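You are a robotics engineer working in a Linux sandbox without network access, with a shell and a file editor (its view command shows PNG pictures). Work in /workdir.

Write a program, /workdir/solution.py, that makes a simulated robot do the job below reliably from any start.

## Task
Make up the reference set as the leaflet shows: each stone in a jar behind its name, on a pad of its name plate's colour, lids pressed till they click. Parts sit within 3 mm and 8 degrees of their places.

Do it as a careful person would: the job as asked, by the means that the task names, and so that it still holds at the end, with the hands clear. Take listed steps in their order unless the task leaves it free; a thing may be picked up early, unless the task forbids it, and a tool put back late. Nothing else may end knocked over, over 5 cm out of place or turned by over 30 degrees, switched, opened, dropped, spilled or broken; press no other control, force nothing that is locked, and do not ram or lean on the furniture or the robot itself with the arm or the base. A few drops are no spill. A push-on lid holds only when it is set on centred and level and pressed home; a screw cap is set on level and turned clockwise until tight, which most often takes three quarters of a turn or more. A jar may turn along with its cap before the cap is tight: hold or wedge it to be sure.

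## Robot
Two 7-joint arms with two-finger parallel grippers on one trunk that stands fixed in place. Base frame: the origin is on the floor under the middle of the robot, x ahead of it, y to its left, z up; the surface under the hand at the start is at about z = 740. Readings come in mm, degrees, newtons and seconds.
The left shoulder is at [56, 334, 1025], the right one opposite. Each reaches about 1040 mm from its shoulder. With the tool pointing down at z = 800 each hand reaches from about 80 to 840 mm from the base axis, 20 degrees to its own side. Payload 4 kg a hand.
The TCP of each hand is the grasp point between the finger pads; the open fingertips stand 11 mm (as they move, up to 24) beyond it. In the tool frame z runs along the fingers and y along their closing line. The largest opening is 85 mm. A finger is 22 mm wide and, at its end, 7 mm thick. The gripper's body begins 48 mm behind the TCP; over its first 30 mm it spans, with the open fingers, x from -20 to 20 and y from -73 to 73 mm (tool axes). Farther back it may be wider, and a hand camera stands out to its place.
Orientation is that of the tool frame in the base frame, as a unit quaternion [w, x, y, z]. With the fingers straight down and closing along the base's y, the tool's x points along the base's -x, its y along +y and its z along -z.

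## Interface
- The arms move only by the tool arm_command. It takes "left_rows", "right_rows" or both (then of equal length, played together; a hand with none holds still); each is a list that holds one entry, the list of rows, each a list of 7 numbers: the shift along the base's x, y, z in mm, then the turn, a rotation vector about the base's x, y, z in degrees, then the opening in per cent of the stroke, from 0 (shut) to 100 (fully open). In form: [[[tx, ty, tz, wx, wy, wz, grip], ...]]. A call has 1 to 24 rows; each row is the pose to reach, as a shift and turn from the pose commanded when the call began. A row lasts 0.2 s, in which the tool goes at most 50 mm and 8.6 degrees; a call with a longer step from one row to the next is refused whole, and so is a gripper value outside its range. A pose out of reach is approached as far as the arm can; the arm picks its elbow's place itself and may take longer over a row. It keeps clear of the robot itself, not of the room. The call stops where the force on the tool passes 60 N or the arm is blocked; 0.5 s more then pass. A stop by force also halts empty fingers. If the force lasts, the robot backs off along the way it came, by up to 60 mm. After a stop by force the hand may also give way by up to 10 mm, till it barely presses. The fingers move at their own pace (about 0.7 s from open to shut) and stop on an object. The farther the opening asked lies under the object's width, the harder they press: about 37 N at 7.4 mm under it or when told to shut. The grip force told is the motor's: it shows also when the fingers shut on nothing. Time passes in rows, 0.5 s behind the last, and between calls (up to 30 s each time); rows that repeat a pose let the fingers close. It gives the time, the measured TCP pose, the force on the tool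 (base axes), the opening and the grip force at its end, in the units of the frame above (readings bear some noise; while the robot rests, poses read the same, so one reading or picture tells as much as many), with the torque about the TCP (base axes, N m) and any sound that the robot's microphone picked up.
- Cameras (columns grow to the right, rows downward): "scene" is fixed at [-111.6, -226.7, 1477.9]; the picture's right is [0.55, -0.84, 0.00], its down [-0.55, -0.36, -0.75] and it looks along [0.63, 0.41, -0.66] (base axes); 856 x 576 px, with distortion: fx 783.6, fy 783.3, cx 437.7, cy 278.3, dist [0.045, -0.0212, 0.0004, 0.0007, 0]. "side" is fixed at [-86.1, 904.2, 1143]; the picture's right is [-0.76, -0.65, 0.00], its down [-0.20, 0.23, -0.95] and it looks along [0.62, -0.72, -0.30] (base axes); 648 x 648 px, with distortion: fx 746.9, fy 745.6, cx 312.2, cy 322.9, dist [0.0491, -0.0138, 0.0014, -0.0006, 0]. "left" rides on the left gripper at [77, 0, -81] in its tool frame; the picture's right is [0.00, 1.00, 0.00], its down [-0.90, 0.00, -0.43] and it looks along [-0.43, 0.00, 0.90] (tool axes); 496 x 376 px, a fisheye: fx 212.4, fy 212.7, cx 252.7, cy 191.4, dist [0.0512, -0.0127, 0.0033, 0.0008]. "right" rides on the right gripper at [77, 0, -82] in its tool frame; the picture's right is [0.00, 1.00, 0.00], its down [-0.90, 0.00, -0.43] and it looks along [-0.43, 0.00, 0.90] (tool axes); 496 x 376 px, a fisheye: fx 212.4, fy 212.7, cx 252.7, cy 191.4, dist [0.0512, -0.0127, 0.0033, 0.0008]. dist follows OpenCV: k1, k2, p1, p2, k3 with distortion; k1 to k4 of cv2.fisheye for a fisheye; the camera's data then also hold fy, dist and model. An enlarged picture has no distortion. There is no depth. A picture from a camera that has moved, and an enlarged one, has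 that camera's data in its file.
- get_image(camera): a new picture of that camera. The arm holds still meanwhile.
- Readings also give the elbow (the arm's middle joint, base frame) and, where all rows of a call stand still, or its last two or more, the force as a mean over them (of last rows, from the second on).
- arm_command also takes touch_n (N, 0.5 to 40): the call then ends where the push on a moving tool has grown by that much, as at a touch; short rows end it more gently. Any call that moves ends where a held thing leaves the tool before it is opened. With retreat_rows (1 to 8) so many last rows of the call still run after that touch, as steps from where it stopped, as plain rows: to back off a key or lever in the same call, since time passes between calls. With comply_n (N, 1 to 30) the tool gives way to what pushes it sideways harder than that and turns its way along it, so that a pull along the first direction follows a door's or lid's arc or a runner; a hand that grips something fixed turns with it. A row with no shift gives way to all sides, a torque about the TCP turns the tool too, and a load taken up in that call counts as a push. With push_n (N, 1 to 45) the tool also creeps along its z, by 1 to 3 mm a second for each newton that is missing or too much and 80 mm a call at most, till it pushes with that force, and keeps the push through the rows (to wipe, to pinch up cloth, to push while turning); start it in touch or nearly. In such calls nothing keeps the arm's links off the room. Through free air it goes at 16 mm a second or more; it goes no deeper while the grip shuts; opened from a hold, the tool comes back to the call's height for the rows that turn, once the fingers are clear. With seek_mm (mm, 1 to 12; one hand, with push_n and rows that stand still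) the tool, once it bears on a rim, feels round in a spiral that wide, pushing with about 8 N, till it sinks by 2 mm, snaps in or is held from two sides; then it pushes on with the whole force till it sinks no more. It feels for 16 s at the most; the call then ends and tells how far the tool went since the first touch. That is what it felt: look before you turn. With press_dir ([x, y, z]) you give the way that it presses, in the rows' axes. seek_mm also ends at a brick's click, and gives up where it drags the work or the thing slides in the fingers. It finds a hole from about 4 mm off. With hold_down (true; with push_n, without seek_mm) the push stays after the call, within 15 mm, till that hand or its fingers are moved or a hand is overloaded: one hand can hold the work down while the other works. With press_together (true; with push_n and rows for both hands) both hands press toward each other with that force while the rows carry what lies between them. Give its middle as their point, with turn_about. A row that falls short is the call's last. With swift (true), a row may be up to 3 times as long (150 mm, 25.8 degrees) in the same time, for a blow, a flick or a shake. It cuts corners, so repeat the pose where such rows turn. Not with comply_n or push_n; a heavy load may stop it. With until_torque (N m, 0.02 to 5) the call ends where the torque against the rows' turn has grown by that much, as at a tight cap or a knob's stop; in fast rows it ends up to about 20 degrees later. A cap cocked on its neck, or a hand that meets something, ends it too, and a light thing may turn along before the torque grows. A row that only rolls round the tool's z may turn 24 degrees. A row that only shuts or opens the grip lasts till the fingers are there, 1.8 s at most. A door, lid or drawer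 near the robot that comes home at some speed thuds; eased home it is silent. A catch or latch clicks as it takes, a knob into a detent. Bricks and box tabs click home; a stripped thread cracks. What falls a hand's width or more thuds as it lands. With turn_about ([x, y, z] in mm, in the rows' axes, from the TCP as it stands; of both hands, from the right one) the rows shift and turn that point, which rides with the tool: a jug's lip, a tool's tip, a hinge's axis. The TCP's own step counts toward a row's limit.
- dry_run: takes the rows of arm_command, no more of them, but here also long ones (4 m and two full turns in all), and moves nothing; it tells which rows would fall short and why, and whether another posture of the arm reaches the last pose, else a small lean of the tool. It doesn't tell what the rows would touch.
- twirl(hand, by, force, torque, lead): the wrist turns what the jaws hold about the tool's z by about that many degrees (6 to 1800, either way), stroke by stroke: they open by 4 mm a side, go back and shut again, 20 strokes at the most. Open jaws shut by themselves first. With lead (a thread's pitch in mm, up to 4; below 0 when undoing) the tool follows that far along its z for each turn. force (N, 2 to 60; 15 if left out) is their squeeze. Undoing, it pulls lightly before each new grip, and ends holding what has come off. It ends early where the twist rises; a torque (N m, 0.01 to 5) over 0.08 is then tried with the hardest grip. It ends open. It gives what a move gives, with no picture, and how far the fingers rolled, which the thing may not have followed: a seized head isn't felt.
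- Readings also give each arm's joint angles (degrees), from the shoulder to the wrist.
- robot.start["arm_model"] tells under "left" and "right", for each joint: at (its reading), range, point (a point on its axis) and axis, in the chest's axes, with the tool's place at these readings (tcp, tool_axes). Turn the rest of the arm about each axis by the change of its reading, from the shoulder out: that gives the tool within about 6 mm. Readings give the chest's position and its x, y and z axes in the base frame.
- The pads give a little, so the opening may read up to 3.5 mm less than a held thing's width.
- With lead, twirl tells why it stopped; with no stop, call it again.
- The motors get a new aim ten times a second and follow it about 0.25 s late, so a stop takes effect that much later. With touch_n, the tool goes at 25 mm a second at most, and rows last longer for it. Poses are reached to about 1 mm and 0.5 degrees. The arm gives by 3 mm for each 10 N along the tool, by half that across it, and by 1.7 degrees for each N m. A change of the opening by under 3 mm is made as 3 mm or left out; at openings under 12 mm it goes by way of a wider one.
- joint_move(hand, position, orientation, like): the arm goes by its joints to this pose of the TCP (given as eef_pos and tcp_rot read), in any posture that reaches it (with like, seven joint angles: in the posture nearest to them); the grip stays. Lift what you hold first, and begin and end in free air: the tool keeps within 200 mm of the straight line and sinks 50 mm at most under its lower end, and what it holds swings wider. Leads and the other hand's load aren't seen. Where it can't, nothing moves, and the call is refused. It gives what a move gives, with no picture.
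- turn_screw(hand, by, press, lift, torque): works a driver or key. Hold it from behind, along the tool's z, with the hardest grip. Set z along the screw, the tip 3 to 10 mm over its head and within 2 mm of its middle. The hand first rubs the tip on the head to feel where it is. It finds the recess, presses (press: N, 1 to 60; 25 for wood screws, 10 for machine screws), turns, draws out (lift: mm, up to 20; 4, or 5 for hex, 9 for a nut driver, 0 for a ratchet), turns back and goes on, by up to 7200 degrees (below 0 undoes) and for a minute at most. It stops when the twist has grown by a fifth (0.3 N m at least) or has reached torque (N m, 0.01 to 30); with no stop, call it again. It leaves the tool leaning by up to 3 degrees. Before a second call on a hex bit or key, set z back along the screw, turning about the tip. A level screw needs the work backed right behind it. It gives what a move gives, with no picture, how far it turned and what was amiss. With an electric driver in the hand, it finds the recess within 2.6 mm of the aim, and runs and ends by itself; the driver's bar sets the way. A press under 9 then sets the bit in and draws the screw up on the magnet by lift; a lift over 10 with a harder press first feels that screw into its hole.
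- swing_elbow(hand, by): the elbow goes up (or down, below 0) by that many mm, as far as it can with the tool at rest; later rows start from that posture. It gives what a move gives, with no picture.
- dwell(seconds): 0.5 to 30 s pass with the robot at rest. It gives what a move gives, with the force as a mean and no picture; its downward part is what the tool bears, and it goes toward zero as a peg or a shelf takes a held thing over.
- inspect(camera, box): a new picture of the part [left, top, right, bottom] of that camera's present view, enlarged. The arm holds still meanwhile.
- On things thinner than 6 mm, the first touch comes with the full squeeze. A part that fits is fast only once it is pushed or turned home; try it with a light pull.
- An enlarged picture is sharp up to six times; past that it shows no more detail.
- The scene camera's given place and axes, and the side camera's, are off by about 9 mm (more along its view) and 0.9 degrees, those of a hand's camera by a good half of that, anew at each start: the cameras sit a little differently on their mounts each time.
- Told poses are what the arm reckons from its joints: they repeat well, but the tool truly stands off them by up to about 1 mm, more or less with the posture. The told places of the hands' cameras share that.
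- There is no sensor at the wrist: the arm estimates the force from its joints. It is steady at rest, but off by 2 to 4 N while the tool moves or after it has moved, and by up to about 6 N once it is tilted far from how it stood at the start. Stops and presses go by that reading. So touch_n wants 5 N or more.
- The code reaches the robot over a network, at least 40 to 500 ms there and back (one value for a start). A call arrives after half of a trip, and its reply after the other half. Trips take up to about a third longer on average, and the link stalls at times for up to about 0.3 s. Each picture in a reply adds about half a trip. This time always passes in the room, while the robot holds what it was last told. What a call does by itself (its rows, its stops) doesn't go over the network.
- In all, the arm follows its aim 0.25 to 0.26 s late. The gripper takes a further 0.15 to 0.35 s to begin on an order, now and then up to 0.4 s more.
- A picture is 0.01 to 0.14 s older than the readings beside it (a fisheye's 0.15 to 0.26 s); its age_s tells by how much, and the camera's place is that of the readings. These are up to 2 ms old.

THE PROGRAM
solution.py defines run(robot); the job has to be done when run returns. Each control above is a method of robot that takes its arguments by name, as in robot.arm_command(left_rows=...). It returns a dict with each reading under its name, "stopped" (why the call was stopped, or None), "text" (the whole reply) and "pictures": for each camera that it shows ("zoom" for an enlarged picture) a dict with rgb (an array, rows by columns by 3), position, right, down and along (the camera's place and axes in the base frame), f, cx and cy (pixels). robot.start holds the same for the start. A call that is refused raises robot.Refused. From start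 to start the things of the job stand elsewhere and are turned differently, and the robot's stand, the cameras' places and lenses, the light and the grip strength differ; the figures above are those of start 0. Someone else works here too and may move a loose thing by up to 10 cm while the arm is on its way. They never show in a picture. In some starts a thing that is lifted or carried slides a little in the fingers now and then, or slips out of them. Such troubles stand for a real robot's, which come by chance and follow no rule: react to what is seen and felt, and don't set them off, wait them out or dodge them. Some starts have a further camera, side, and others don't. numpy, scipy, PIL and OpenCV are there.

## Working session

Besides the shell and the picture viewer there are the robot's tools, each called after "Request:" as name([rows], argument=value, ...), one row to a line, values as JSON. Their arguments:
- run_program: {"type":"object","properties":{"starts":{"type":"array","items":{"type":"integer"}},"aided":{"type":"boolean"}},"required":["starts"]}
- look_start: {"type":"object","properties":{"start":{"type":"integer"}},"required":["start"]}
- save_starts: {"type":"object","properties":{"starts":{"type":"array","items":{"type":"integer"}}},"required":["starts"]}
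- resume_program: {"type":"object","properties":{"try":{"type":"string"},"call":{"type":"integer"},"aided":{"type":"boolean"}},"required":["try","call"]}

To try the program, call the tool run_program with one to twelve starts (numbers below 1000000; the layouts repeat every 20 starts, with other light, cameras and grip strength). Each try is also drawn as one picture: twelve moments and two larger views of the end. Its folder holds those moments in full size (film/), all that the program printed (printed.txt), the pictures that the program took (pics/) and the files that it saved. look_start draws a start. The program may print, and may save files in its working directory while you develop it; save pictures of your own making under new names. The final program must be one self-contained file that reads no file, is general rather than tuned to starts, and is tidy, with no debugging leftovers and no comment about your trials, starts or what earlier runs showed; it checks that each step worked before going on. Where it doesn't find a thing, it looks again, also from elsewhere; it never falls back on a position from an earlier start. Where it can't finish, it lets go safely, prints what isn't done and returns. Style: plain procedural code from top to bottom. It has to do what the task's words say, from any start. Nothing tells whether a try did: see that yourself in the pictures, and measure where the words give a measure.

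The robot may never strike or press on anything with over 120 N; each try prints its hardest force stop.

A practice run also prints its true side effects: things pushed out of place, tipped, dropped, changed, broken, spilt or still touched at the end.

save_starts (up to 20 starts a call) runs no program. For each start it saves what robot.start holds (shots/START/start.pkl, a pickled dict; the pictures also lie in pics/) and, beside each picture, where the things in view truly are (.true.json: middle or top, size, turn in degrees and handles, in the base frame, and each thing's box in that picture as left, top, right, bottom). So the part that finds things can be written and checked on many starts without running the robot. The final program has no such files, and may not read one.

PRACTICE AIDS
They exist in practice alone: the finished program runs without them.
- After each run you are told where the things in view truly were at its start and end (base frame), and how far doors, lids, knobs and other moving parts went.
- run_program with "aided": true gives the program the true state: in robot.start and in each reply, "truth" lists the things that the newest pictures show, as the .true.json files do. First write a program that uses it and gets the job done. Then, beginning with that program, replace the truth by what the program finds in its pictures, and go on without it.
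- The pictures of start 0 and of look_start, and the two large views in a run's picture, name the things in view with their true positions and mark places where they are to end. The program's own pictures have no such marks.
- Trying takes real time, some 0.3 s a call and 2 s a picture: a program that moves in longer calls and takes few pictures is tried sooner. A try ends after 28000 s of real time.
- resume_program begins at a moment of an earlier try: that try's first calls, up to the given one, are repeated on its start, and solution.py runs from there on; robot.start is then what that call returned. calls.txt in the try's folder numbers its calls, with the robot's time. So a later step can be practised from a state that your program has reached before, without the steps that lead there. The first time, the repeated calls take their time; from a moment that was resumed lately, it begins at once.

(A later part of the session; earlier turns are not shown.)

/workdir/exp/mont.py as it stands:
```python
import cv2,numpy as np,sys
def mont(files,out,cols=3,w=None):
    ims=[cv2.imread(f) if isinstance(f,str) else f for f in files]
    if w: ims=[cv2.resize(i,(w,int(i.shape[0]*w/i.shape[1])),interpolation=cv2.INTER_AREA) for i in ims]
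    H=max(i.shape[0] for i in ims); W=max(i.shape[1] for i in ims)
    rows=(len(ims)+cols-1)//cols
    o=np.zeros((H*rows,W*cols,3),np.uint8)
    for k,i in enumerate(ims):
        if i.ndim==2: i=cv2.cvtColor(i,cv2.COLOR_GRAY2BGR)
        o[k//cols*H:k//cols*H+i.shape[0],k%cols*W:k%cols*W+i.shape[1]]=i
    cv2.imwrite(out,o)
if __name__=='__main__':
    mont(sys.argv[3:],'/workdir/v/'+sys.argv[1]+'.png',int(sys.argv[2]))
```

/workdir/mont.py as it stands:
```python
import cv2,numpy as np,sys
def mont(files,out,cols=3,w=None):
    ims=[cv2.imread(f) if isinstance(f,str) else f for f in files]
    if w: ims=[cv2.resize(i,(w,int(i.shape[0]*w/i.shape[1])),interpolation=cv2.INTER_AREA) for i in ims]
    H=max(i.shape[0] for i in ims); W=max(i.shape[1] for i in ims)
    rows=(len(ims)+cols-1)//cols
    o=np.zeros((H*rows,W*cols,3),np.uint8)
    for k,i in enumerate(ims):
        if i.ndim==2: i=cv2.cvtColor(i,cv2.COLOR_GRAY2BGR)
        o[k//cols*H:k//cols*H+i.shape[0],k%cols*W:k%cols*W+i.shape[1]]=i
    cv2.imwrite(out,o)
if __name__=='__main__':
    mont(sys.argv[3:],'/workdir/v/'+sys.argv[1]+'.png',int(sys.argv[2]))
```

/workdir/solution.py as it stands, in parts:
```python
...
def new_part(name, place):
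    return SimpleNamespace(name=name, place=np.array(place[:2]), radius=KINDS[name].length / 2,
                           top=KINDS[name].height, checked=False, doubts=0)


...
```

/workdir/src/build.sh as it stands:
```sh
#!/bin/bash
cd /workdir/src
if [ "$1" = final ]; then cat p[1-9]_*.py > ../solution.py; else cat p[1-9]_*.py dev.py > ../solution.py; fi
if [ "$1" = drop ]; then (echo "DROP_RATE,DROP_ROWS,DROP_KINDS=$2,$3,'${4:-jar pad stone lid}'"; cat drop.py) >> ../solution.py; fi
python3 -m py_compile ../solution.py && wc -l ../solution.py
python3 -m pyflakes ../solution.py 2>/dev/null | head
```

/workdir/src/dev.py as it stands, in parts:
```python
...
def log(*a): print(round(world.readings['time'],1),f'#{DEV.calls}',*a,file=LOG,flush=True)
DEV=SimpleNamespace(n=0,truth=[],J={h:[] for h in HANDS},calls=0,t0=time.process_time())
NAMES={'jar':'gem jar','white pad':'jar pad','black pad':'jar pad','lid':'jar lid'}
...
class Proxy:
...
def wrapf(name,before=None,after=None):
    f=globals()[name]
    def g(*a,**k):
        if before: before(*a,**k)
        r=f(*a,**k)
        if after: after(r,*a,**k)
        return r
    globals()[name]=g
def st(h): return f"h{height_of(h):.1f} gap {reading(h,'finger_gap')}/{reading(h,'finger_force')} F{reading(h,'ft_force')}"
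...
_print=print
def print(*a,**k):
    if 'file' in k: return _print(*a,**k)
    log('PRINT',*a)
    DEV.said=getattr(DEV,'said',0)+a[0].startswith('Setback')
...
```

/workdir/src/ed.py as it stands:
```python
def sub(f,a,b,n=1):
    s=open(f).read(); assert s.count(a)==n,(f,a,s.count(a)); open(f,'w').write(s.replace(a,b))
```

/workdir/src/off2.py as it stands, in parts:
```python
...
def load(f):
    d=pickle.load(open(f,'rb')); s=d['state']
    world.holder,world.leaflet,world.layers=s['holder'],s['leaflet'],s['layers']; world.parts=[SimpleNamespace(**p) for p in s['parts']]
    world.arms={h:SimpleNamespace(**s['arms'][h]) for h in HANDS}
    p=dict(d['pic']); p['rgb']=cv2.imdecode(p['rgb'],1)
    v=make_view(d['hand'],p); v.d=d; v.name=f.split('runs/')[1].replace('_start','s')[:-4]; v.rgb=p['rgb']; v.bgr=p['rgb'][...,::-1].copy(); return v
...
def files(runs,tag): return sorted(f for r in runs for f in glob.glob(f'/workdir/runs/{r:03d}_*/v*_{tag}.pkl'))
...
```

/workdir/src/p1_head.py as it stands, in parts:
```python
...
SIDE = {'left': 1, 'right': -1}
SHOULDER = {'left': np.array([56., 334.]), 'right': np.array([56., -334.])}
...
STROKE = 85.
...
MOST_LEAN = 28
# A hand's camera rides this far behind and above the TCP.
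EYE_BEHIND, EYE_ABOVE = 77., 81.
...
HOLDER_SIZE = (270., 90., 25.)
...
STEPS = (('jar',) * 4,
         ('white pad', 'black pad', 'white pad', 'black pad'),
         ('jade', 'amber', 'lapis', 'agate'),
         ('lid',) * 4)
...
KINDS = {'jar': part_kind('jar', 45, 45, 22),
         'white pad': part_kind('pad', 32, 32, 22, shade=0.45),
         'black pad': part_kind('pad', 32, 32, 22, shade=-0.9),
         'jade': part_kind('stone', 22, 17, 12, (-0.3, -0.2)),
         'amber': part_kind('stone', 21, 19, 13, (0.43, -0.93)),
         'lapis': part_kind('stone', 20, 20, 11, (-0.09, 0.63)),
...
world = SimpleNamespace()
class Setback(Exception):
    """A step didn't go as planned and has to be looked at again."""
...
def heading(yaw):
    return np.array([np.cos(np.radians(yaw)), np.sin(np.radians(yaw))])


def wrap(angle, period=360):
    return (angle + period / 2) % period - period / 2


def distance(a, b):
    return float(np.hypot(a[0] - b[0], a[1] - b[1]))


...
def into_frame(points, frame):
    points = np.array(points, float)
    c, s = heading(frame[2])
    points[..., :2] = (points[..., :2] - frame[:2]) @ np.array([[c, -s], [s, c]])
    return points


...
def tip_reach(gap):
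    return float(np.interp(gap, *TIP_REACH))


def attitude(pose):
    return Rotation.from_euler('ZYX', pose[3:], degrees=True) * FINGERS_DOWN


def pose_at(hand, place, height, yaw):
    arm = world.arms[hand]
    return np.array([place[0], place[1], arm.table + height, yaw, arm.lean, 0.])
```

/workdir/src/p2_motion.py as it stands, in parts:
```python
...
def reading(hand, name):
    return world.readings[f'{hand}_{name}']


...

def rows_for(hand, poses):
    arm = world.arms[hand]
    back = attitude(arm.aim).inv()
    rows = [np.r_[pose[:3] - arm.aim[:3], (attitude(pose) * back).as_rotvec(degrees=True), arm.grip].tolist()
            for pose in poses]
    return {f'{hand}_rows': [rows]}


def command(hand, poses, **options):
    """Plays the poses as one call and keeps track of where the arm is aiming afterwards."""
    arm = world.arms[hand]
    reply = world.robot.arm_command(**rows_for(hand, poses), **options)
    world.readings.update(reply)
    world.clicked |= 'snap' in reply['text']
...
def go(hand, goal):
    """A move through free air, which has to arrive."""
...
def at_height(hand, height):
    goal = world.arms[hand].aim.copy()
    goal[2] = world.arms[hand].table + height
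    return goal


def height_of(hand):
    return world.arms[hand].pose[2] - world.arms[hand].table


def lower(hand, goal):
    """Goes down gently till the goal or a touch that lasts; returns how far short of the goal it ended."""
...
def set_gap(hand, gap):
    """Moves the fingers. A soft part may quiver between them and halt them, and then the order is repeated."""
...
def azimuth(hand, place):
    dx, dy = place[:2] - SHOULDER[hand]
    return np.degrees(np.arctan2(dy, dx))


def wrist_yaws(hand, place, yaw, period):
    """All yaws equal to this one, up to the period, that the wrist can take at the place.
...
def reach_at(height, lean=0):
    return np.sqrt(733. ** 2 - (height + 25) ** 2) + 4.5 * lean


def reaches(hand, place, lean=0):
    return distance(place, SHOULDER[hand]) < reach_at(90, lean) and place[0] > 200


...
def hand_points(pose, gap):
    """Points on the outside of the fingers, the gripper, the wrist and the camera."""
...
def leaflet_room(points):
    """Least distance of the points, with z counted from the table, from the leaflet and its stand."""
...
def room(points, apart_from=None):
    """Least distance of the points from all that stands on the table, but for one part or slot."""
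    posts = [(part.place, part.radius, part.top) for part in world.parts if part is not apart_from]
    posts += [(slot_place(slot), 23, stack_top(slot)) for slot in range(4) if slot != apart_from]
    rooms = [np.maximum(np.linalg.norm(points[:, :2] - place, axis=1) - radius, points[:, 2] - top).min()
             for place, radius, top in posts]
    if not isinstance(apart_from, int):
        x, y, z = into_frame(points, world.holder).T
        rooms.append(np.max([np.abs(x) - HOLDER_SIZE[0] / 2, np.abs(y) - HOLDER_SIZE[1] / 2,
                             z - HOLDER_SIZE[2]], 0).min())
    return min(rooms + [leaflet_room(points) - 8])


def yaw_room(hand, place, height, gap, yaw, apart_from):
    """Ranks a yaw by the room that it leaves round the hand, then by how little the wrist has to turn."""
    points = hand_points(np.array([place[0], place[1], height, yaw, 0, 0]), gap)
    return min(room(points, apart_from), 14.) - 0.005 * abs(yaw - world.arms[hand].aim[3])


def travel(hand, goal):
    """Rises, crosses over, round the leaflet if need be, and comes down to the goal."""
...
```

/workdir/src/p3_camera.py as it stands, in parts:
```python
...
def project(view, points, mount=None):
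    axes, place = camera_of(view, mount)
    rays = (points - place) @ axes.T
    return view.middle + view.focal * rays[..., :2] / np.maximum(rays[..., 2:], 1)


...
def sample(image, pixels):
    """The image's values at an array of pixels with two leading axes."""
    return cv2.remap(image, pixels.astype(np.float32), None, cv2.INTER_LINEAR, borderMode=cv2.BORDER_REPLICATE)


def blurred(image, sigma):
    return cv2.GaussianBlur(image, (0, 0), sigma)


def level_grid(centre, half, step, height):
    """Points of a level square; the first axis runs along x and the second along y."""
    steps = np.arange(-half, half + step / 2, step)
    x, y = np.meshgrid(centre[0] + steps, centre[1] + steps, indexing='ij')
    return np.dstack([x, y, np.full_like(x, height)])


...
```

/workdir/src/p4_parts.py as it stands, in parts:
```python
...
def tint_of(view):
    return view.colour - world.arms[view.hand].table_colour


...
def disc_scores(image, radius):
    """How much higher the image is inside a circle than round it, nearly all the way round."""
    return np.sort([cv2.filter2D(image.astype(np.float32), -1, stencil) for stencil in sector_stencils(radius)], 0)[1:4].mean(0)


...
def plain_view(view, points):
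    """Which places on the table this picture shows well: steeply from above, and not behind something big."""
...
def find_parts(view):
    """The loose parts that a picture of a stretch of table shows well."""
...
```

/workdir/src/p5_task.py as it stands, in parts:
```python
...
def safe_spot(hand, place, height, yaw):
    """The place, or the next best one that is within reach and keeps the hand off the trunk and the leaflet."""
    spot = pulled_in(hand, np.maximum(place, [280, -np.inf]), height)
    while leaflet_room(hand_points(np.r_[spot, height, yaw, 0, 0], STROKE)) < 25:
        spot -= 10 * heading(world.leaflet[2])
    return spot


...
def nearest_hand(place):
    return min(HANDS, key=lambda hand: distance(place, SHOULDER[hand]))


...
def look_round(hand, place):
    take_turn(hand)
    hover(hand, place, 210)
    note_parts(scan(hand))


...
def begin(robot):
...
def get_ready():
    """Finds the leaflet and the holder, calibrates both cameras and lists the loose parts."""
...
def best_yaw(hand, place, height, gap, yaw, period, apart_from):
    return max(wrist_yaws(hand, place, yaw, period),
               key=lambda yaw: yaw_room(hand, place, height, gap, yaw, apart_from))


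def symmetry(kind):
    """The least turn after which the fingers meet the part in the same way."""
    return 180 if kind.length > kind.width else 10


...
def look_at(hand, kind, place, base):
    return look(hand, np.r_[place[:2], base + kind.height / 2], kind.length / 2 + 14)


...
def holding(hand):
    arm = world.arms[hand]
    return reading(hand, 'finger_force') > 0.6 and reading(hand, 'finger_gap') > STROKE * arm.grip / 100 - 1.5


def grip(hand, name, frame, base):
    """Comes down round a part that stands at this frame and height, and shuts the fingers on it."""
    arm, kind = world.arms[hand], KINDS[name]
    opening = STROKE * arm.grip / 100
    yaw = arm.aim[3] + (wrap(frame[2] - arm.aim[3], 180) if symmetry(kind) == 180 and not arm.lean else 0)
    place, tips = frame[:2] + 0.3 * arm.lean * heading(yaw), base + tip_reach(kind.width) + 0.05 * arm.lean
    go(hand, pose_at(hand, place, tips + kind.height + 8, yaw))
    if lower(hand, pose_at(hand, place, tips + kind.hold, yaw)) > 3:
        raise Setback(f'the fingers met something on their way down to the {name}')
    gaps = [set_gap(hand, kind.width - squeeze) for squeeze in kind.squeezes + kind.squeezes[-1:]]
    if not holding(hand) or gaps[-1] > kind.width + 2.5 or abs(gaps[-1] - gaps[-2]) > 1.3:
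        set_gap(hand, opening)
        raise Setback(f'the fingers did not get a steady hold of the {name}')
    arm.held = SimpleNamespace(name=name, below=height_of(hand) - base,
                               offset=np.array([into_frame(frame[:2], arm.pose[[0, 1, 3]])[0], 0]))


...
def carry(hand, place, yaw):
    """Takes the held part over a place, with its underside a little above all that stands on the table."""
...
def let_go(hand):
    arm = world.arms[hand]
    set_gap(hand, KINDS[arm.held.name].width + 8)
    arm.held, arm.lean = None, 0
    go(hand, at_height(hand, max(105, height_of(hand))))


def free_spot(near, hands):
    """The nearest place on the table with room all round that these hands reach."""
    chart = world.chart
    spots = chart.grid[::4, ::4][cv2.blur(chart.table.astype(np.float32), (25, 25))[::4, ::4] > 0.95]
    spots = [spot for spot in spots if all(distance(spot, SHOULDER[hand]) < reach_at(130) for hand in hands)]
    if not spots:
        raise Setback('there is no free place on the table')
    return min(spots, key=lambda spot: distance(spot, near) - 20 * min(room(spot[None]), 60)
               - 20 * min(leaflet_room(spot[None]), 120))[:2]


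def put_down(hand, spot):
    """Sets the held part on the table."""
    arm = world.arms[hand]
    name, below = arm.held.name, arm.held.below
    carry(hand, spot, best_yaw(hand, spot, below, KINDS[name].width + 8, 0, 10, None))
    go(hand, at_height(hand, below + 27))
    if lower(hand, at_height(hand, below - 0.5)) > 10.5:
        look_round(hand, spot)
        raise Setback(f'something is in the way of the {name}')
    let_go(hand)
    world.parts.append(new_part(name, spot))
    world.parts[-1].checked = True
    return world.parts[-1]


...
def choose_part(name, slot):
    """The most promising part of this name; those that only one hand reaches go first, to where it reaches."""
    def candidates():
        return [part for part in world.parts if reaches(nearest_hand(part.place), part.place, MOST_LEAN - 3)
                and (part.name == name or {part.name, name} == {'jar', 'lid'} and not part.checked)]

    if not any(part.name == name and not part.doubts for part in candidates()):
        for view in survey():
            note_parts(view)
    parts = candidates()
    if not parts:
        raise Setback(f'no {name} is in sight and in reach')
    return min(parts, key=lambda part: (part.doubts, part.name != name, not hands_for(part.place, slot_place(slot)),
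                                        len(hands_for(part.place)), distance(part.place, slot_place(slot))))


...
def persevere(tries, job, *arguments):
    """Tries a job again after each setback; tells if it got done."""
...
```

```bash
cd /workdir/src; cat > t19.py <<'E'
from off2 import *
# how the table scans see parts that are not upright
for f in files((23,24),'look_round')+files((23,24),'pick_up'):
    d=pickle.load(open(f,'rb'))
    odd=[t for t in d['truth'] if t['tilt']>20 and 742<t['centre'][2]<765 and 'stone' not in t['name'] and 'holder' not in t['name']]
    if not odd: continue
    v=load(f); P=None
    for t in odd:
        c=np.r_[t['centre'][:2],10]
        if not plain_view(v,c): continue
        P=P or find_parts(v)
        grid=level_grid(c,50,2,15); tint=sample(blurred(tint_of(v),1),project(v,grid)); grey=np.clip(tint.min(2) + tint.mean(2), -0.04, 0.07) / 2
        s=disc_scores(grey,22.5)[17:34,17:34]; i,j=np.unravel_index(s.argmax(),s.shape)
        print(v.name[:11],t['name'][-3:],t['tilt'],f'{s.max():.3f}@{np.hypot(i-8,j-8)*2:.0f}',[(p.name[:3],round(distance(p.place,c))) for p in P if distance(p.place,c)<20],end=' | ')
E
python3 t19.py | cut -c1-5000
```

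```text
023s42/v119 pad 90 0.020@3 [('bla', 2)] | 023s42/v126 pad 90 0.012@4 [('bla', 1)] | 023s42/v143 pad 90 0.016@4 [('bla', 3)] | 023s42/v143 pad 90 0.006@6 [('whi', 2)] | 023s42/v150 pad 90 0.014@4 [('bla', 8)] | 023s42/v150 pad 90 0.007@6 [('whi', 4)] | 023s42/v165 pad 90 0.013@4 [('bla', 5)] | 023s42/v165 pad 90 0.006@14 [] | 023s42/v180 pad 90 0.014@4 [('bla', 2)] | 023s42/v180 pad 90 0.006@12 [('whi', 1)] | 023s42/v195 pad 90 0.014@4 [('bla', 5)] | 023s42/v195 pad 90 0.006@12 [('whi', 1)] | 023s42/v210 pad 90 0.012@4 [('bla', 5)] | 023s42/v210 pad 90 0.005@11 [('whi', 1)] | 023s42/v225 pad 90 0.013@4 [('bla', 5)] | 023s42/v225 pad 90 0.006@6 [('whi', 2)] | 023s42/v240 pad 90 0.015@6 [('bla', 2)] | 023s42/v240 pad 90 0.005@6 [('whi', 1)] | 023s42/v255 pad 90 0.011@6 [('bla', 2)] | 023s42/v255 pad 90 0.006@12 [('whi', 4)] | 023s42/v270 pad 90 0.012@11 [('bla', 2)] | 023s42/v270 pad 90 0.005@13 [('whi', 4)] | 023s42/v285 pad 90 0.012@6 [('bla', 1)] | 023s42/v285 pad 90 0.005@13 [('whi', 3)] | 023s42/v300 pad 90 0.013@9 [('bla', 1)] | 023s42/v300 pad 90 0.005@12 [('whi', 4)] | 023s42/v315 pad 90 0.012@6 [('bla', 1)] | 023s42/v315 pad 90 0.005@13 [('whi', 4)] | 023s42/v330 pad 90 0.013@12 [('bla', 1)] | 023s42/v330 pad 90 0.005@13 [('whi', 4)] | 023s42/v345 pad 90 0.012@6 [('bla', 1)] | 023s42/v345 pad 90 0.005@12 [('whi', 4)] | 023s42/v360 pad 90 0.013@6 [('bla', 1)] | 023s42/v360 pad 90 0.004@13 [('whi', 5)] | 023s45/v103 pad 180 0.025@0 [('whi', 2)] | 023s45/v110 pad 180 0.019@2 [('whi', 1)] | 023s45/v125 pad 180 0.019@2 [('whi', 1)] | 023s45/v140 pad 180 0.019@3 [('whi', 1)] | 023s45/v155 pad 180 0.020@0 [('whi', 1)] | 023s45/v170 pad 180 0.019@3 [('whi', 0)] | 023s45/v185 pad 180 0.019@0 [('whi', 1)] | 023s45/v203 pad 180 0.018@2 [('bla', 1)] | 023s45/v218 pad 180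 0.019@2 [('bla', 1)] | 023s45/v233 pad 180 0.018@2 [('bla', 2)] | 023s45/v248 pad 180 0.018@0 [('bla', 2)] | 023s45/v263 pad 180 0.019@2 [('bla', 1)] | 023s45/v278 pad 180 0.018@0 [('bla', 1)] | 023s45/v293 pad 180 0.018@2 [('bla', 1)] | 023s46/v082 jar 53 0.013@2 [('jar', 0)] | 023s46/v089 jar 53 0.008@4 [] | 023s46/v104 jar 53 0.009@3 [] | 023s46/v132 jar 53 0.009@3 [('jar', 3)] | 023s46/v147 jar 53 0.008@6 [('lid', 2)] | 024s40/v133 lid 90 0.013@9 [] | 024s40/v139 lid 180 0.031@2 [('lid', 1)] | 024s40/v142 lid 90 0.035@12 [] | 024s40/v142 lid 180 0.021@3 [('lid', 0)] | 024s44/v094 jar 64 0.005@7 [] | 024s44/v094 lid 180 0.016@10 [('jar', 6)] | 024s46/v065 lid 180 0.019@7 [('jar', 6)] | 024s46/v078 lid 180 0.012@7 [('jar', 1)] | 024s48/v124 lid 180 0.008@10 [('jar', 5)] | 024s48/v130 lid 180 0.015@4 [('jar', 2)] | 024s48/v136 lid 180 0.013@8 [('jar', 5)] | 024s50/v038 jar 78 0.007@0 [] | 024s50/v044 jar 59 0.016@3 [] | 024s50/v050 jar 78 0.007@3 [] | 024s50/v050 jar 136 0.029@2 [('jar', 3)] | 024s50/v053 jar 78 0.005@17 [] | 024s50/v053 jar 136 0.016@4 [('jar', 5)] | 024s50/v062 jar 78 0.005@10 [] | 024s50/v062 jar 78 0.007@7 [] | 024s50/v070 jar 78 0.008@6 [] | 024s50/v070 jar 136 0.028@4 [('lid', 2)] | 024s53/v121 lid 180 0.014@6 [('lid', 2)] | 024s53/v130 lid 180 0.023@0 [('lid', 0)] | 023s42/v124 pad 90 0.011@4 [('bla', 0)] | 023s42/v131 pad 90 0.010@7 [('bla', 2)] | 023s42/v148 pad 90 0.013@3 [('bla', 8)] | 023s42/v148 pad 90 0.006@4 [('whi', 1)] | 023s42/v163 pad 90 0.015@2 [('bla', 7)] | 023s42/v163 pad 90 0.007@6 [('whi', 1)] | 023s42/v178 pad 90 0.014@3 [('bla', 6)] | 023s42/v178 pad 90 0.005@13 [('whi', 1)] | 023s42/v193 pad 90 0.013@4 [('bla', 5)] | 023s42/v193 pad 90 0.006@4 [('whi', 1)] | 023s42/v208 pad 90 0.013@4 [('bla', 7)] | 023s42/v208 pad 90 0.006@6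 [('whi', 1)] | 023s42/v223 pad 90 0.014@6 [('bla', 5)] | 023s42/v223 pad 90 0.006@4 [('whi', 1)] | 023s42/v238 pad 90 0.015@3 [('bla', 6)] | 023s42/v238 pad 90 0.006@6 [('whi', 1)] | 023s42/v253 pad 90 0.012@6 [('bla', 0)] | 023s42/v253 pad 90 0.005@12 [] | 023s42/v268 pad 90 0.013@7 [('bla', 1)] | 023s42/v268 pad 90 0.004@13 [('whi', 4)] | 023s42/v283 pad 90 0.011@6 [('bla', 1)] | 023s42/v283 pad 90 0.006@12 [('whi', 5)] | 023s42/v298 pad 90 0.013@7 [('bla', 1)] | 023s42/v298 pad 90 0.004@13 [('whi', 5)] | 023s42/v313 pad 90 0.011@4 [('bla', 1)] | 023s42/v313 pad 90 0.005@4 [('whi', 3)] | 023s42/v328 pad 90 0.013@6 [('bla', 2)] | 023s42/v328 pad 90 0.005@13 [('whi', 4)] | 023s42/v343 pad 90 0.012@6 [('bla', 1)] | 023s42/v343 pad 90 0.005@13 [('whi', 5)] | 023s42/v358 pad 90 0.013@9 [('bla', 1)] | 023s42/v358 pad 90 0.005@13 [('whi', 4)] | 023s45/v108 pad 180 0.018@2 [('whi', 1)] | 023s45/v123 pad 180 0.018@0 [('whi', 1)] | 023s45/v138 pad 180 0.018@0 [('whi', 1)] | 023s45/v153 pad 180 0.017@0 [('whi', 1)] | 023s45/v168 pad 180 0.020@3 [('whi', 0)] | 023s45/v183 pad 180 0.019@0 [('whi', 1)] | 023s45/v186 pad 180 0.022@2 [('whi', 6)] | 023s45/v201 pad 180 0.018@2 [('bla', 2)] | 023s45/v216 pad 180 0.018@2 [('bla', 0)] | 023s45/v231 pad 180 0.018@3 [('bla', 1)] | 023s45/v246 pad 180 0.020@2 [('bla', 2)] | 023s45/v261 pad 180 0.018@2 [('bla', 1)] | 023s45/v276 pad 180 0.019@3 [('bla
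```

```bash
cd /workdir/src; cp -r /workdir/src /workdir/src_v1; python3 - <<'E'
from ed import sub
sub('p1_head.py','''# A hand's camera rides''','''# To turn a part over, the hand pitches from the first of these angles to the second, or the third for a stone. It
# pinches the part this far from the fingers' middle and from their tips, near the corner that is lowest at first.
SWING, PINCH = (-40, 50, 60), (6, 5)
# A hand's camera rides''')
sub('p2_motion.py','''def rows_for(hand, poses):
    arm = world.arms[hand]
    back = attitude(arm.aim).inv()
    rows = [np.r_[pose[:3] - arm.aim[:3], (attitude(pose) * back).as_rotvec(degrees=True), arm.grip].tolist()
            for pose in poses]
    return {f'{hand}_rows': [rows]}


def command(hand, poses, **options):
    """Plays the poses as one call and keeps track of where the arm is aiming afterwards."""
    arm = world.arms[hand]
    reply = world.robot.arm_command(**rows_for(hand, poses), **options)
''','''def command(hand, poses, grips=None, **options):
    """Plays the poses as one call and keeps track of where the arm is aiming afterwards."""
    arm = world.arms[hand]
    back = attitude(arm.aim).inv()
    rows = [np.r_[pose[:3] - arm.aim[:3], (attitude(pose) * back).as_rotvec(degrees=True), grip].tolist()
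            for pose, grip in zip(poses, grips or [arm.grip] * len(poses))]
    reply = world.robot.arm_command(**{f'{hand}_rows': [rows]}, **options)
''')
sub('p2_motion.py','''    if not isinstance(apart_from, int):
''','''    if points[:, 2].min() < HOLDER_SIZE[2] - 1:
''')
sub('p5_task.py','''def grip(hand, name, frame, base):
    """Comes down round a part that stands at this frame and height, and shuts the fingers on it."""
    arm, kind = world.arms[hand], KINDS[name]
    opening = STROKE * arm.grip / 100
    yaw = arm.aim[3] + (wrap(frame[2] - arm.aim[3], 180) if symmetry(kind) == 180 and not arm.lean else 0)
    place, tips = frame[:2] + 0.3 * arm.lean * heading(yaw), base + tip_reach(kind.width) + 0.05 * arm.lean
    go(hand, pose_at(hand, place, tips + kind.height + 8, yaw))
    if lower(hand, pose_at(hand, place, tips + kind.hold, yaw)) > 3:
        raise Setback(f'the fingers met something on their way down to the {name}')
    gaps = [set_gap(hand, kind.width - squeeze) for squeeze in kind.squeezes + kind.squeezes[-1:]]
    if not holding(hand) or gaps[-1] > kind.width + 2.5 or abs(gaps[-1] - gaps[-2]) > 1.3:
        set_gap(hand, opening)
        raise Setback(f'the fingers did not get a steady hold of the {name}')
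    arm.held = SimpleNamespace(name=name, below=height_of(hand) - base,
                               offset=np.array([into_frame(frame[:2], arm.pose[[0, 1, 3]])[0], 0]))
''','''def shut_on(hand, name, widths):
    """Shuts the fingers on a part that is one of these widths across, trying the largest first."""
    kind, opening = KINDS[name], reading(hand, 'finger_gap')
    for width in sorted(widths, reverse=True):
        gaps = [set_gap(hand, width - squeeze) for squeeze in kind.squeezes + kind.squeezes[-1:]]
        if holding(hand):
            if gaps[-1] < max(widths) + 2.5 and abs(gaps[-1] - gaps[-2]) < 1.3:
                return
            break
    set_gap(hand, opening)
    raise Setback(f'the fingers did not get a steady hold of the {name}')


def grip(hand, name, frame, base):
    """Comes down round a part that stands at this frame and height, and shuts the fingers on it."""
    arm, kind = world.arms[hand], KINDS[name]
    yaw = arm.aim[3] + (wrap(frame[2] - arm.aim[3], 180) if symmetry(kind) == 180 else 0)
    tips = base + tip_reach(kind.width)
    go(hand, pose_at(hand, frame, tips + kind.height + 8, yaw))
    if lower(hand, pose_at(hand, frame, tips + kind.hold, yaw)) > 3:
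        raise Setback(f'the fingers met something on their way down to the {name}')
    shut_on(hand, name, [kind.width])
    arm.held = SimpleNamespace(name=name, below=height_of(hand) - base, width=kind.width,
                               offset=np.array([into_frame(frame[:2], arm.pose[[0, 1, 3]])[0], 0]))


def grab(hand, part, base, tips):
    """Takes hold of a part however it lies, wherever there is room for the fingers with their tips at this height."""
    arm, kind = world.arms[hand], KINDS[part.name]
    gap, height = kind.length + kind.margin, tips + tip_reach(kind.width)
    ways = [(part.place + shift * heading(yaw), yaw, shift)
            for yaw in wrist_yaws(hand, part.place, 0, 10) for shift in (0, -3, 3, -6, 6)]
    place, yaw, _ = max(ways, key=lambda way: yaw_room(hand, way[0], height, gap, way[1], part) - 0.8 * abs(way[2]))
    place, height = place + 0.3 * arm.lean * heading(yaw), height + 0.05 * arm.lean
    arm.grip = 100 * gap / STROKE
    travel(hand, pose_at(hand, place, max(height + kind.length, 90), yaw))
    if lower(hand, pose_at(hand, place, height, yaw)) > kind.height:
        raise Setback(f'the fingers met something on their way down to the {part.name}')
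    shut_on(hand, part.name, {kind.length, kind.width, kind.height})
    arm.held = SimpleNamespace(name=part.name, below=height_of(hand) - base, width=reading(hand, 'finger_gap'))
    world.parts = [other for other in world.parts if other is not part]
''')
sub('p5_task.py','''    set_gap(hand, KINDS[arm.held.name].width + 8)
    arm.held, arm.lean = None, 0''','''    set_gap(hand, arm.held.width + 8)
    arm.held, arm.lean = None, 0''')
sub('p5_task.py','''def free_spot(near, hands):
    """The nearest place on the table with room all round that these hands reach."""
    chart = world.chart
    spots = chart.grid[::4, ::4][cv2.blur(chart.table.astype(np.float32), (25, 25))[::4, ::4] > 0.95]
    spots = [spot for spot in spots if all(distance(spot, SHOULDER[hand]) < reach_at(130) for hand in hands)]
    if not spots:
        raise Setback('there is no free place on the table')
    return min(spots, key=lambda spot: distance(spot, near) - 20 * min(room(spot[None]), 60)
               - 20 * min(leaflet_room(spot[None]), 120))[:2]


def put_down(hand, spot):
    """Sets the held part on the table."""
    arm = world.arms[hand]
    name, below = arm.held.name, arm.held.below
    carry(hand, spot, best_yaw(hand, spot, below, KINDS[name].width + 8, 0, 10, None))
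    go(hand, at_height(hand, below + 27))
    if lower(hand, at_height(hand, below - 0.5)) > 10.5:
        look_round(hand, spot)
        raise Setback(f'something is in the way of the {name}')
    let_go(hand)
    world.parts.append(new_part(name, spot))
    world.parts[-1].checked = True
    return world.parts[-1]
''','''def bare_spots(hands):
    """Places well within the table's edges that these hands reach."""
    chart = world.chart
    spots = chart.grid[::4, ::4][cv2.blur(chart.table.astype(np.float32), (25, 25))[::4, ::4] > 0.95]
    spots = [spot for spot in spots if all(distance(spot, SHOULDER[hand]) < reach_at(130) for hand in hands)]
    if not spots:
        raise Setback('there is no free place on the table')
    return spots


def free_spot(near, hands):
    """The nearest place on the table with room all round that these hands reach."""
    return min(bare_spots(hands), key=lambda spot: distance(spot, near) - 20 * min(room(spot[None]), 60)
               - 20 * min(leaflet_room(spot[None]), 120))[:2]


def touch_down(hand, spot, yaw):
    held = world.arms[hand].held
    carry(hand, spot, yaw)
    go(hand, at_height(hand, held.below + 27))
    if lower(hand, at_height(hand, held.below - 0.5)) > 10.5:
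        look_round(hand, spot)
        raise Setback(f'something is in the way of the {held.name}')


def put_down(hand, spot):
    """Sets the held part on the table."""
    held = world.arms[hand].held
    touch_down(hand, spot, best_yaw(hand, spot, held.below, held.width + 8, 0, 10, None))
    let_go(hand)
    world.parts.append(new_part(held.name, spot))
    world.parts[-1].checked = True


# ---------------------------------------------------------------- setting a fallen part upright

def pinch_pose(hand, spot, height, pitch):
    """The pose, side on to the shoulder, in which the fingers pinch a point at this height over the spot."""
    arm = world.arms[hand]
    pose = np.array([*spot[:2], arm.table + height, azimuth(hand, spot) + 90 * SIDE[hand], pitch, 0])
    pose[:3] -= attitude(pose).apply([PINCH[0], 0, tip_reach(arm.held.width) - PINCH[1]])
    return pose


def turning_spot(hand):
    """A place at an easy distance from the shoulder, with room for the hand to swing low and to draw back."""
    def fitness(spot):
        poses = [pinch_pose(hand, spot, 9, SWING[0]), pinch_pose(hand, spot, 19, SWING[2])]
        poses += [poses[1] + np.r_[shift * heading(poses[1][3]), 0, 0, 0, 0] for shift in (40, 80, 120)]
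        points = np.vstack([hand_points(pose, STROKE) for pose in poses]) - [0, 0, world.arms[hand].table]
        cells = np.rint((points[:, :2] - world.chart.grid[0, 0, :2]) / 4).astype(int).clip(0, len(world.chart.grid) - 1)
        return (min(room(points), 20) + 0.3 * min(leaflet_room(points), 80) + 20 * world.chart.table[tuple(cells.T)].mean()
                - 0.05 * abs(distance(spot, SHOULDER[hand]) - 470))

    return max(bare_spots([hand])[::3], key=fitness)[:2]


def turn_over(hand, quarters):
    """Turns the held part by quarter turns, with a new grip for each. A stone needs only one, and is let go
    while the hand draws back, so that it tips onto its flat side."""
    arm, spot = world.arms[hand], turning_spot(hand)
    held, kind = arm.held, KINDS[arm.held.name]
    stone, yaw = kind.family == 'stone', pinch_pose(hand, spot, 0, 0)[3]
    by_its_ends = not stone and held.width < kind.height + 3
    touch_down(hand, spot, yaw + 90 * SIDE[hand] * by_its_ends)
    if not stone:
        held.width = kind.width
    for left in range(quarters, stone, -1):
        set_gap(hand, held.width + 14 if by_its_ends else held.width + 7)
        height = 9 if left == 2 else kind.width / 2
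        go(hand, pinch_pose(hand, spot, height + 10, SWING[0]))
        lower(hand, pinch_pose(hand, spot, height, SWING[0]))
        shut_on(hand, held.name, [held.width])
        for pitch in (SWING[0], SWING[1 + stone]):
            go(hand, pinch_pose(hand, spot, 38, pitch))
        lower(hand, pinch_pose(hand, spot, 19, SWING[1 + stone]))
    if stone:
        grips = [arm.grip] * 2 + [100 * (held.width + 15) / STROKE] * 4
        command(hand, [arm.aim + np.r_[20 * row * heading(yaw), 0, 0, 0, 0] for row in range(1, 7)], grips)
    let_go(hand)
    look_round(hand, spot)
''')
E
cat > flip.py <<'E'

# ================= harness: turns parts over and back
def run(robot):
    robot=Proxy(robot); begin(robot); get_ready()
    rng=np.random.default_rng(int(time.time()*1000)%2**31)
    def truth(name,c):
        L=[t for t in DEV.truth if NAMES.get(name,name) in t['name'] and distance(t['centre'],c)<(150 if name in STEPS[2] else 45)]
        return min(L,key=lambda t:distance(t['centre'],c)) if L else None
    for name in NAMES_TO_FLIP:
        P=[p for p in world.parts if p.name==name and reaches(nearest_hand(p.place),p.place)]
        if not P: continue
        part=P[rng.integers(len(P))]; hand=nearest_hand(part.place); place=part.place; out=[]
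        try:
            look_round(hand,place)
            for k in range(5):
                t=truth(name,place)
                if t is None: out.append('lost'); break
                place=np.array(t['centre'][:2]); out.append(t['tilt'])
                world.parts=[p for p in world.parts if distance(p.place,place)>20]; part=new_part(name,place); world.parts.append(part)
                for yaw in rng.choice(wrist_yaws(hand,place,0,10),2):
                    world.arms[hand].grip=100*(KINDS[name].width+KINDS[name].margin)/STROKE
                    travel(hand,pose_at(hand,safe_spot(hand,place+rng.normal(0,2,2),90,yaw),90,yaw)); closeup(hand,name,place+rng.normal(0,2,2))
                if k>1 and t['tilt']<10 or k==4: break
                grab(hand,part,0,KINDS[name].hold)
                q=2 if name in STEPS[2] or abs(t['tilt']-90)>50 else 1
                if k==0 and name not in STEPS[2] and rng.random()<0.5: q=1; DEV.half=True
                log(' TURN',name,hand,q,t['tilt'],world.arms[hand].held.width)
                turn_over(hand,q); place=DEV.spot; out.append(f'q{q}')
        except (Setback,robot.Refused) as e:
            out.append(str(e)[:60]); persevere(2,recover)
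        _print(name,hand[0],out,end='; '); log('RESULT',name,hand,out)
    persevere(3,withdraw)
def closeup(hand,name,place): return look_at(hand,KINDS[name],place,0)
wrapf('turning_spot',None,lambda r,h:(setattr(DEV,'spot',r),log(' spot',h,r)))
wrapf('shut_on',None,lambda r,h,n,w:log('  shut',st(h),reading(h,'joint angles')))
_pp=pinch_pose
def pinch_pose(hand,spot,height,pitch):
    if getattr(DEV,'half',0) and pitch==SWING[0] and sys._getframe(1).f_code.co_name=='turn_over':
        if height<20 and height!=KINDS[world.arms[hand].held.name].width/2+10 and height!=19: height=9
        elif height==KINDS[world.arms[hand].held.name].width/2: height=9
        if height==38: DEV.half=False
    return _pp(hand,spot,height,pitch)
E
sed -i "s/^    if not any(part.name == name and not part.doubts/&/" p5_task.py; ./build.sh; (echo "NAMES_TO_FLIP=['lapis','jade','lid','jar','white pad','amber','agate','black pad']"; cat flip.py) >> ../solution.py
```

```text
1481 ../solution.py
```

Request:
run_program(starts=[54,55,56], aided=true)

```text
start 54: the program ran to its end; ended at 796 s after 441 calls; force stops 0; side effects: none; picture: runs/028_start54/film.png
truly, at the start (base frame, mm): jar holder middle [397.0, 163.0, 752.0], turned -10.0 degrees; gem jar middle [474.0, 297.0, 751.0], turned -105.0 degrees; jar pad middle [645.0, 162.0, 751.0], turned -97.0 degrees; jade stone middle [475.0, 2.0, 746.0], turned -89.0 degrees; gem jar middle [387.0, 377.0, 751.0], turned -103.0 degrees; jar pad middle [587.0, 243.0, 751.0], turned -110.0 degrees; amber stone middle [529.0, 20.0, 746.0], turned -98.0 degrees; gem jar middle [660.0, 308.0, 751.0], turned -107.0 degrees; jar pad middle [594.0, 37.0, 751.0], turned -132.0 degrees; lapis stone middle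 [600.0, -22.0, 745.0], turned -20.0 degrees; gem jar middle [492.0, 448.0, 751.0], turned -103.0 degrees; jar pad middle [584.0, 130.0, 751.0], turned -120.0 degrees; agate stone middle [364.0, -95.0, 746.0], turned 22.0 degrees; jar lid middle [416.0, -183.0, 752.0], turned -107.0 degrees; jar lid middle [485.0, -187.0, 752.0], turned -91.0 degrees; jar lid middle [561.0, -181.0, 752.0], turned -123.0 degrees
truly, at the end (base frame, mm): 
lapis r [0, 'q2', 180, 'q2', 176, 'the fingers did not get a steady hold of the lapis']; jade l [0, 'q2', 117, 'q2', 158, 'q2', 0]; lid r [0, 'q1', 90, 'q1', 180, 'q2', 0]; jar l [0, 'q1', 78, 'q1', 'lost']; white pad l ['lost']; amber l ['lost']; agate r ['lost']; black pad l ['lost'];

start 55: the program ran to its end; ended at 847 s after 454 calls; force stops 0; side effects: none; picture: runs/028_start55/film.png
truly, at the start (base frame, mm): jar holder middle [408.0, 165.0, 752.0], turned 91.0 degrees; gem jar middle [425.0, 377.0, 751.0], turned 155.0 degrees; jar pad middle [510.0, 305.0, 751.0], turned -53.0 degrees; jade stone middle [553.0, -113.0, 746.0], turned -133.0 degrees; gem jar middle [452.0, 460.0, 751.0], turned -125.0 degrees; jar pad middle [638.0, 229.0, 751.0], turned -94.0 degrees; amber stone middle [491.0, -34.0, 746.0], turned -118.0 degrees; gem jar middle [619.0, 370.0, 751.0], turned -118.0 degrees; jar pad middle [537.0, 176.0, 751.0], turned -75.0 degrees; lapis stone middle [660.0, 36.0, 745.0], turned -34.0 degrees; gem jar middle [544.0, 495.0, 751.0], turned -70.0 degrees; jar pad middle [640.0, 152.0, 751.0], turned -77.0 degrees; agate stone middle [498.0, -96.0, 746.0], turned 55.0 degrees; jar lid middle [416.0, -64.0, 752.0], turned -105.0 degrees; jar lid middle [639.0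, -174.0, 752.0], turned -1.0 degrees; jar lid middle [615.0, -100.0, 752.0], turned -56.0 degrees
truly, at the end (base frame, mm): jar holder middle [408.0, 165.0, 752.0], turned 91.0 degrees; gem jar middle [425.0, 377.0, 751.0], turned 155.0 degrees; jar pad middle [510.0, 305.0, 751.0], turned -53.0 degrees; jade stone middle [543.0, -280.0, 746.0], turned -52.0 degrees; gem jar middle [496.0, 409.0, 751.0], turned -122.0 degrees; jar pad middle [638.0, 229.0, 751.0], turned -94.0 degrees; amber stone middle [551.0, -354.0, 746.0], turned -68.0 degrees; gem jar middle [619.0, 370.0, 751.0], turned -118.0 degrees; jar pad middle [268.0, -248.0, 751.0], turned 76.0 degrees; lapis stone middle [475.0, 660.0, 727.0], turned -174.0 degrees; gem jar middle [544.0, 495.0, 751.0], turned -70.0 degrees; jar pad middle [572.0, 616.0, 751.0], turned 161.0 degrees; agate stone middle [359.0, -177.0, 746.0], turned -109.0 degrees; jar lid middle [416.0, -64.0, 752.0], turned -105.0 degrees; jar lid middle [639.0, -174.0, 752.0], turned -1.0 degrees; jar lid middle [615.0, -100.0, 752.0], turned -56.0 degrees
lapis l [0, 'q2', 176, 'the fingers did not get a steady hold of the lapis']; jade r [0, 'q2', 158, 'q2', 162, 'q2', 0]; lid l ['lost']; jar l [0, 'the fingers did not get a steady hold of the jar']; white pad l [0, 'the left hand fell short']; amber r [0, 'q2', 156, 'q2', 0]; agate r [0, 'q2', 115, 'q2', 0]; black pad l [0, 'the fingers did not get a steady hold of the black pad'];

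start 56: the program ran to its end; ended at 1024 s after 576 calls; force stops 0; side effects: none; picture: runs/028_start56/film.png
truly, at the start (base frame, mm): jar holder middle [442.0, 102.0, 752.0], turned 4.0 degrees; gem jar middle [480.0, 222.0, 751.0], turned -76.0 degrees; jar pad middle [619.0, 172.0, 751.0], turned -70.0 degrees; jade stone middle [494.0, -57.0, 746.0], turned -88.0 degrees; gem jar middle [493.0, 392.0, 751.0], turned -44.0 degrees; jar pad middle [695.0, 152.0, 751.0], turned -116.0 degrees; amber stone middle [539.0, -113.0, 746.0], turned -83.0 degrees; gem jar middle [629.0, 284.0, 751.0], turned -110.0 degrees; jar pad middle [677.0, 21.0, 751.0], turned -109.0 degrees; lapis stone middle [636.0, -141.0, 745.0], turned -15.0 degrees; gem jar middle [683.0, 392.0, 751.0], turned -116.0 degrees; jar pad middle [682.0, 93.0, 751.0], turned -109.0 degrees; agate stone middle [634.0, -181.0, 746.0], turned -25.0 degrees; jar lid middle [403.0, -201.0, 752.0], turned 40.0 degrees; jar lid middle [526.0, -236.0, 752.0], turned -64.0 degrees; jar lid middle [682.0, -244.0, 752.0], turned 132.0 degrees
truly, at the end (base frame, mm): jar holder middle [442.0, 102.0, 752.0], turned 4.0 degrees; gem jar middle [513.0, 432.0, 751.0], turned -71.0 degrees; jar pad middle [619.0, 172.0, 751.0], turned -70.0 degrees; jade stone middle [586.0, -420.0, 746.0], turned 177.0 degrees; gem jar middle [492.0, 391.0, 751.0], turned -43.0 degrees; jar pad middle [492.0, 551.0, 751.0], turned -126.0 degrees; amber stone middle [588.0, -402.0, 746.0], turned -175.0 degrees; gem jar middle [629.0, 284.0, 751.0], turned -110.0 degrees; jar pad middle [507.0, 471.0, 751.0], turned 118.0 degrees; lapis stone middle [250.0, -252.0, 727.0], turned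 50.0 degrees; gem jar middle [683.0, 392.0, 751.0], turned -116.0 degrees; jar pad middle [682.0, 93.0, 751.0], turned -109.0 degrees; agate stone middle [458.0, -424.0, 747.0], turned 28.0 degrees; jar lid middle [462.0, -328.0, 752.0], turned 103.0 degrees; jar lid middle [526.0, -236.0, 752.0], turned -64.0 degrees; jar lid middle [682.0, -244.0, 752.0], turned 132.0 degrees
lapis r [0, 'q2', 176, 'the fingers did not get a steady hold of the lapis']; jade r [0, 'q2', 158, 'the fingers did not get a steady hold of the jade']; lid r [0, 'q2', 180, 'q2', 0]; jar l [0, 'the fingers did not get a steady hold of the jar']; white pad l [0, 'q2', 180, 'q2', 0]; amber r [0, 'q2', 0, 'q2', 0]; agate r [0, 'q2', 156, 'q2', 115, 'something is in the way of the agate']; black pad l [0, 'something is in the way of the black pad'];
```

```bash
cd /workdir/runs; grep -E "TURN|spot|shut|RESULT|lower|stopped|FAILED|thud|heard" 028_start55/log.txt | sed -n '3,60p' | sed 's/^[0-9.]* //; s/ F\[[^]]*\]//' | cut -c1-130; echo; grep -h -E " spot" 028_*/log.txt | awk '{printf "%s %s %s %s; ",$4,$5,$6,$7}'
```

```text
#92    lower short 0.7 h26.8 gap 31.3/0.0
#94   shut h27.0 gap 19.1/19.2 [34.0, 65.7, 22.5, 49.5, -22.1, 68.2, 34.3]
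#94  TURN lapis left 2 0 19.1
#94  spot left [476. 552.]
#98    lower short 0.4 h26.9 gap 19.1/19.1
#101    lower short 0.2 h27.7 gap 26.5/0.0
#103   shut h27.8 gap 19.1/19.0 [21.0, 62.0, 43.8, 93.8, -0.1, 47.9, 70.9]
#106    lower short -0.4 h23.0 gap 19.1/18.9
#120    lower short 0.2 h26.3 gap 31.5/0.1
#129 RESULT lapis left [0, 'q2', 176, 'the fingers did not get a steady hold of the lapis']
#142    lower short 0.5 h26.7 gap 32.9/0.0
#144   shut h25.9 gap 20.7/19.1 [15.3, 50.4, -14.3, 85.9, 15.2, 45.7, 124.9]
#144  TURN jade right 2 0 20.7
#144  spot right [ 524. -200.]
#148    lower short 0.3 h25.7 gap 20.7/18.3
#151    lower short -0.3 h27.1 gap 27.6/0.0
#153   shut h27.3 gap 20.7/19.1 [55.0, 57.8, 27.5, 91.0, 18.1, 51.1, 55.9]
#156    lower short -0.4 h22.9 gap 20.7/18.6
#170    lower short -0.1 h26.1 gap 32.9/0.0
#174   shut h26.3 gap 17.9/18.9 [21.1, 44.8, 20.1, 100.2, -22.7, 39.1, -38.5]
#174  TURN jade right 2 158 17.9
#174  spot right [ 524. -200.]
#178    lower short 0.4 h26.2 gap 17.9/18.3
#181    lower short -0.1 h27.5 gap 25.3/0.0
#183   shut h27.7 gap 17.9/17.9 [42.8, 55.4, 6.8, 90.2, 37.2, 58.0, 40.9]
#186    lower short 0.2 h23.6 gap 17.9/18.0
#200    lower short 0.1 h26.3 gap 33.6/0.0
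#204   shut h26.4 gap 18.4/17.3 [11.2, 43.7, -1.0, 99.9, 1.5, 36.5, -23.2]
#204  TURN jade right 2 162 18.4
#204  spot right [ 524. -200.]
#208    lower short 0.2 h26.1 gap 18.4/17.1
#211    lower short -0.0 h27.5 gap 25.3/0.0
#213   shut h27.7 gap 18.4/18.7 [33.6, 55.8, -8.6, 90.4, 49.4, 64.4, 32.2]
#216    lower short -0.2 h23.2 gap 18.4/18.2
#227 RESULT jade right [0, 'q2', 158, 'q2', 162, 'q2', 0]
#233 RESULT lid left ['lost']
#243    lower short -0.2 h30.8 gap 59.1/0.0
#252 RESULT jar left [0, 'the fingers did not get a steady hold of the jar']
#262    lower short 0.0 h32.4 gap 46.5/0.1
#265   shut h32.9 gap 28.8/2.6 [26.0, 45.3, 13.1, 95.1, -14.1, 41.1, -56.0]
#265  TURN white pad left 2 0 28.8
#265  spot left [ 268. -248.]
#270    lower short 0.1 h32.5 gap 28.8/2.5
#273    GO FAILED left [ 261.21 -250.47  776.95   20.01  -40.      0.  ] [ 265.   -249.1   774.7    19.9   -19.98   -0.11] [69.6, 
#282 RESULT white pad left [0, 'the left hand fell short']
#295    lower short -0.2 h25.9 gap 32.4/0.1
#297   shut h25.9 gap 18.9/17.2 [36.7, 47.6, 3.9, 90.1, -4.2, 42.3, 28.9]
#297  TURN amber right 2 0 18.9
#297  spot right [ 524. -200.]
#301    lower short 0.5 h25.9 gap 18.9/17.7
#304    lower short -0.0 h27.5 gap 25.5/0.1
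#306   shut h27.7 gap 18.9/19.1 [49.1, 56.1, 17.0, 91.0, 28.8, 53.9, 47.3]
#309    lower short 0.1 h23.5 gap 18.9/18.6
#323    lower short -0.2 h25.9 gap 32.4/0.2
#325   shut h25.8 gap 19.1/18.5 [-2.3, 46.3, -16.7, 96.9, 19.2, 39.5, 65.6]
#325  TURN amber right 2 156 19.1
#325  spot right [ 540. -296.]
#330    lower short 9.3 h34.6 gap 19.1/18.1

right [ 556. -248.]; right [ 556. -248.]; left [492. 520.] ; left [492. 520.] ; left [492. 520.] ; right [ 508. -280.]; right [ 508. -280.]; right [ 508. -280.]; left [492. 520.] ; left [492. 520.] ; left [476. 552.] ; right [ 524. -200.]; right [ 524. -200.]; right [ 524. -200.]; left [ 268. -248.]; right [ 524. -200.]; right [ 540. -296.]; right [ 428. -248.]; right [ 332. -120.]; left [572. 616.] ; right [ 524. -296.]; right [ 524. -296.]; right [ 460. -328.]; right [ 460. -328.]; left [508. 472.] ; left [508. 472.] ; left [508. 472.] ; right [ 588. -328.]; right [ 588. -328.]; right [ 588. -328.]; right [ 588. -328.]; right [ 460. -328.]; left [508. 472.] ; 
```

```bash
cd /workdir/runs; grep -A14 "TURN jar left 1 78" 028_start54/log.txt | sed 's/^[0-9.]* //' | cut -c1-170; grep -A8 "TURN jar" 028_start56/log.txt | sed 's/^[0-9.]* //' | cut -c1-150; python3 -c "
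from PIL import Image
im=Image.open('028_start54/film.png'); im.resize((900,int(900*im.height/im.width))).save('/workdir/v/a.png')"
```

```text
#408  TURN jar left 1 78 43.9
#408  spot left [492. 520.]
#412    lower short 0.6 h31.2 gap 43.6/20.2 F[0.3, -0.1, 2.8]
#415    lower short -0.2 h39.2 gap 52.4/0.1 F[-1.1, 1.4, 0.6]
#417   shut h39.4 gap 43.9/19.8 F[-1.0, 1.4, 0.5] [12.6, 54.3, 21.4, 93.7, 25.2, 51.9, 50.6]
#420    lower short 0.3 h25.6 gap 43.9/19.9 F[-0.4, -1.9, 1.7]
#425  look_round v66 [492. 520.] aga[365,-94] amb[529,19] bla[584,131] bla[589,243] jad[474,587] jar[387,377] jar[492,448] jar[660,307] lid[416,-183] lid[561,-181] lid[62
#425 RESULT jar left [0, 'q1', 78, 'q1', 'lost']
#427  look_round v67 [647.58 158.14] aga[365,-94] amb[529,19] bla[583,129] bla[587,243] jad[474,587] jar[387,377] jar[492,448] jar[660,307] lid[416,-183] lid[561,-181] li
#427 RESULT white pad left ['lost']
#429  look_round v68 [528.86  19.02] aga[365,-94] amb[528,20] bla[584,130] bla[587,243] jad[474,587] jar[387,377] jar[492,448] jar[660,307] lid[416,-183] lid[561,-181] li
#429 RESULT amber left ['lost']
#434  look_round v69 [365.31 -93.61] aga[365,-95] amb[528,20] bla[584,130] bla[587,243] jad[474,587] jar[387,377] jar[492,448] jar[660,307] lid[416,-183] lid[561,-181] li
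#434 RESULT agate right ['lost']
#439  look_round v70 [587.39 243.09] aga[365,-95] amb[528,20] bla[584,130] bla[586,242] jad[474,587] jar[387,377] jar[492,448] jar[660,307] lid[416,-183] lid[561,-181] li
#274  TURN jar left 2 0 44.5
#274  spot left [508. 472.]
#278    lower short 0.5 h31.1 gap 44.5/31.0 F[1.1, -1.1, 3.1]
#281    lower short -0.1 h25.8 gap 52.4/0.1 F[1.2, -1.6, 1.5]
#283   shut h26.0 gap 44.5/25.4 F[1.2, -1.5, 1.7] [18.9, 55.8, 21.2, 94.0, 25.5, 50.6, 49.1]
#287    lower short 4.6 h29.9 gap 44.5/24.6 F[1.2, -0.5, 1.4]
#290    lower short -0.5 h38.9 gap 52.4/0.1 F[2.6, -0.8, 3.3]
#293  recover ('left', array([510.3 , 466.4 , 779.  , 106.87, -40.03,  -0.  ]), 'jar')
#299     truth [('gem jar', [513.0, 432.0, 751.0], 0), ('gem jar', [492.0, 391.0, 751.0], 0)]
```

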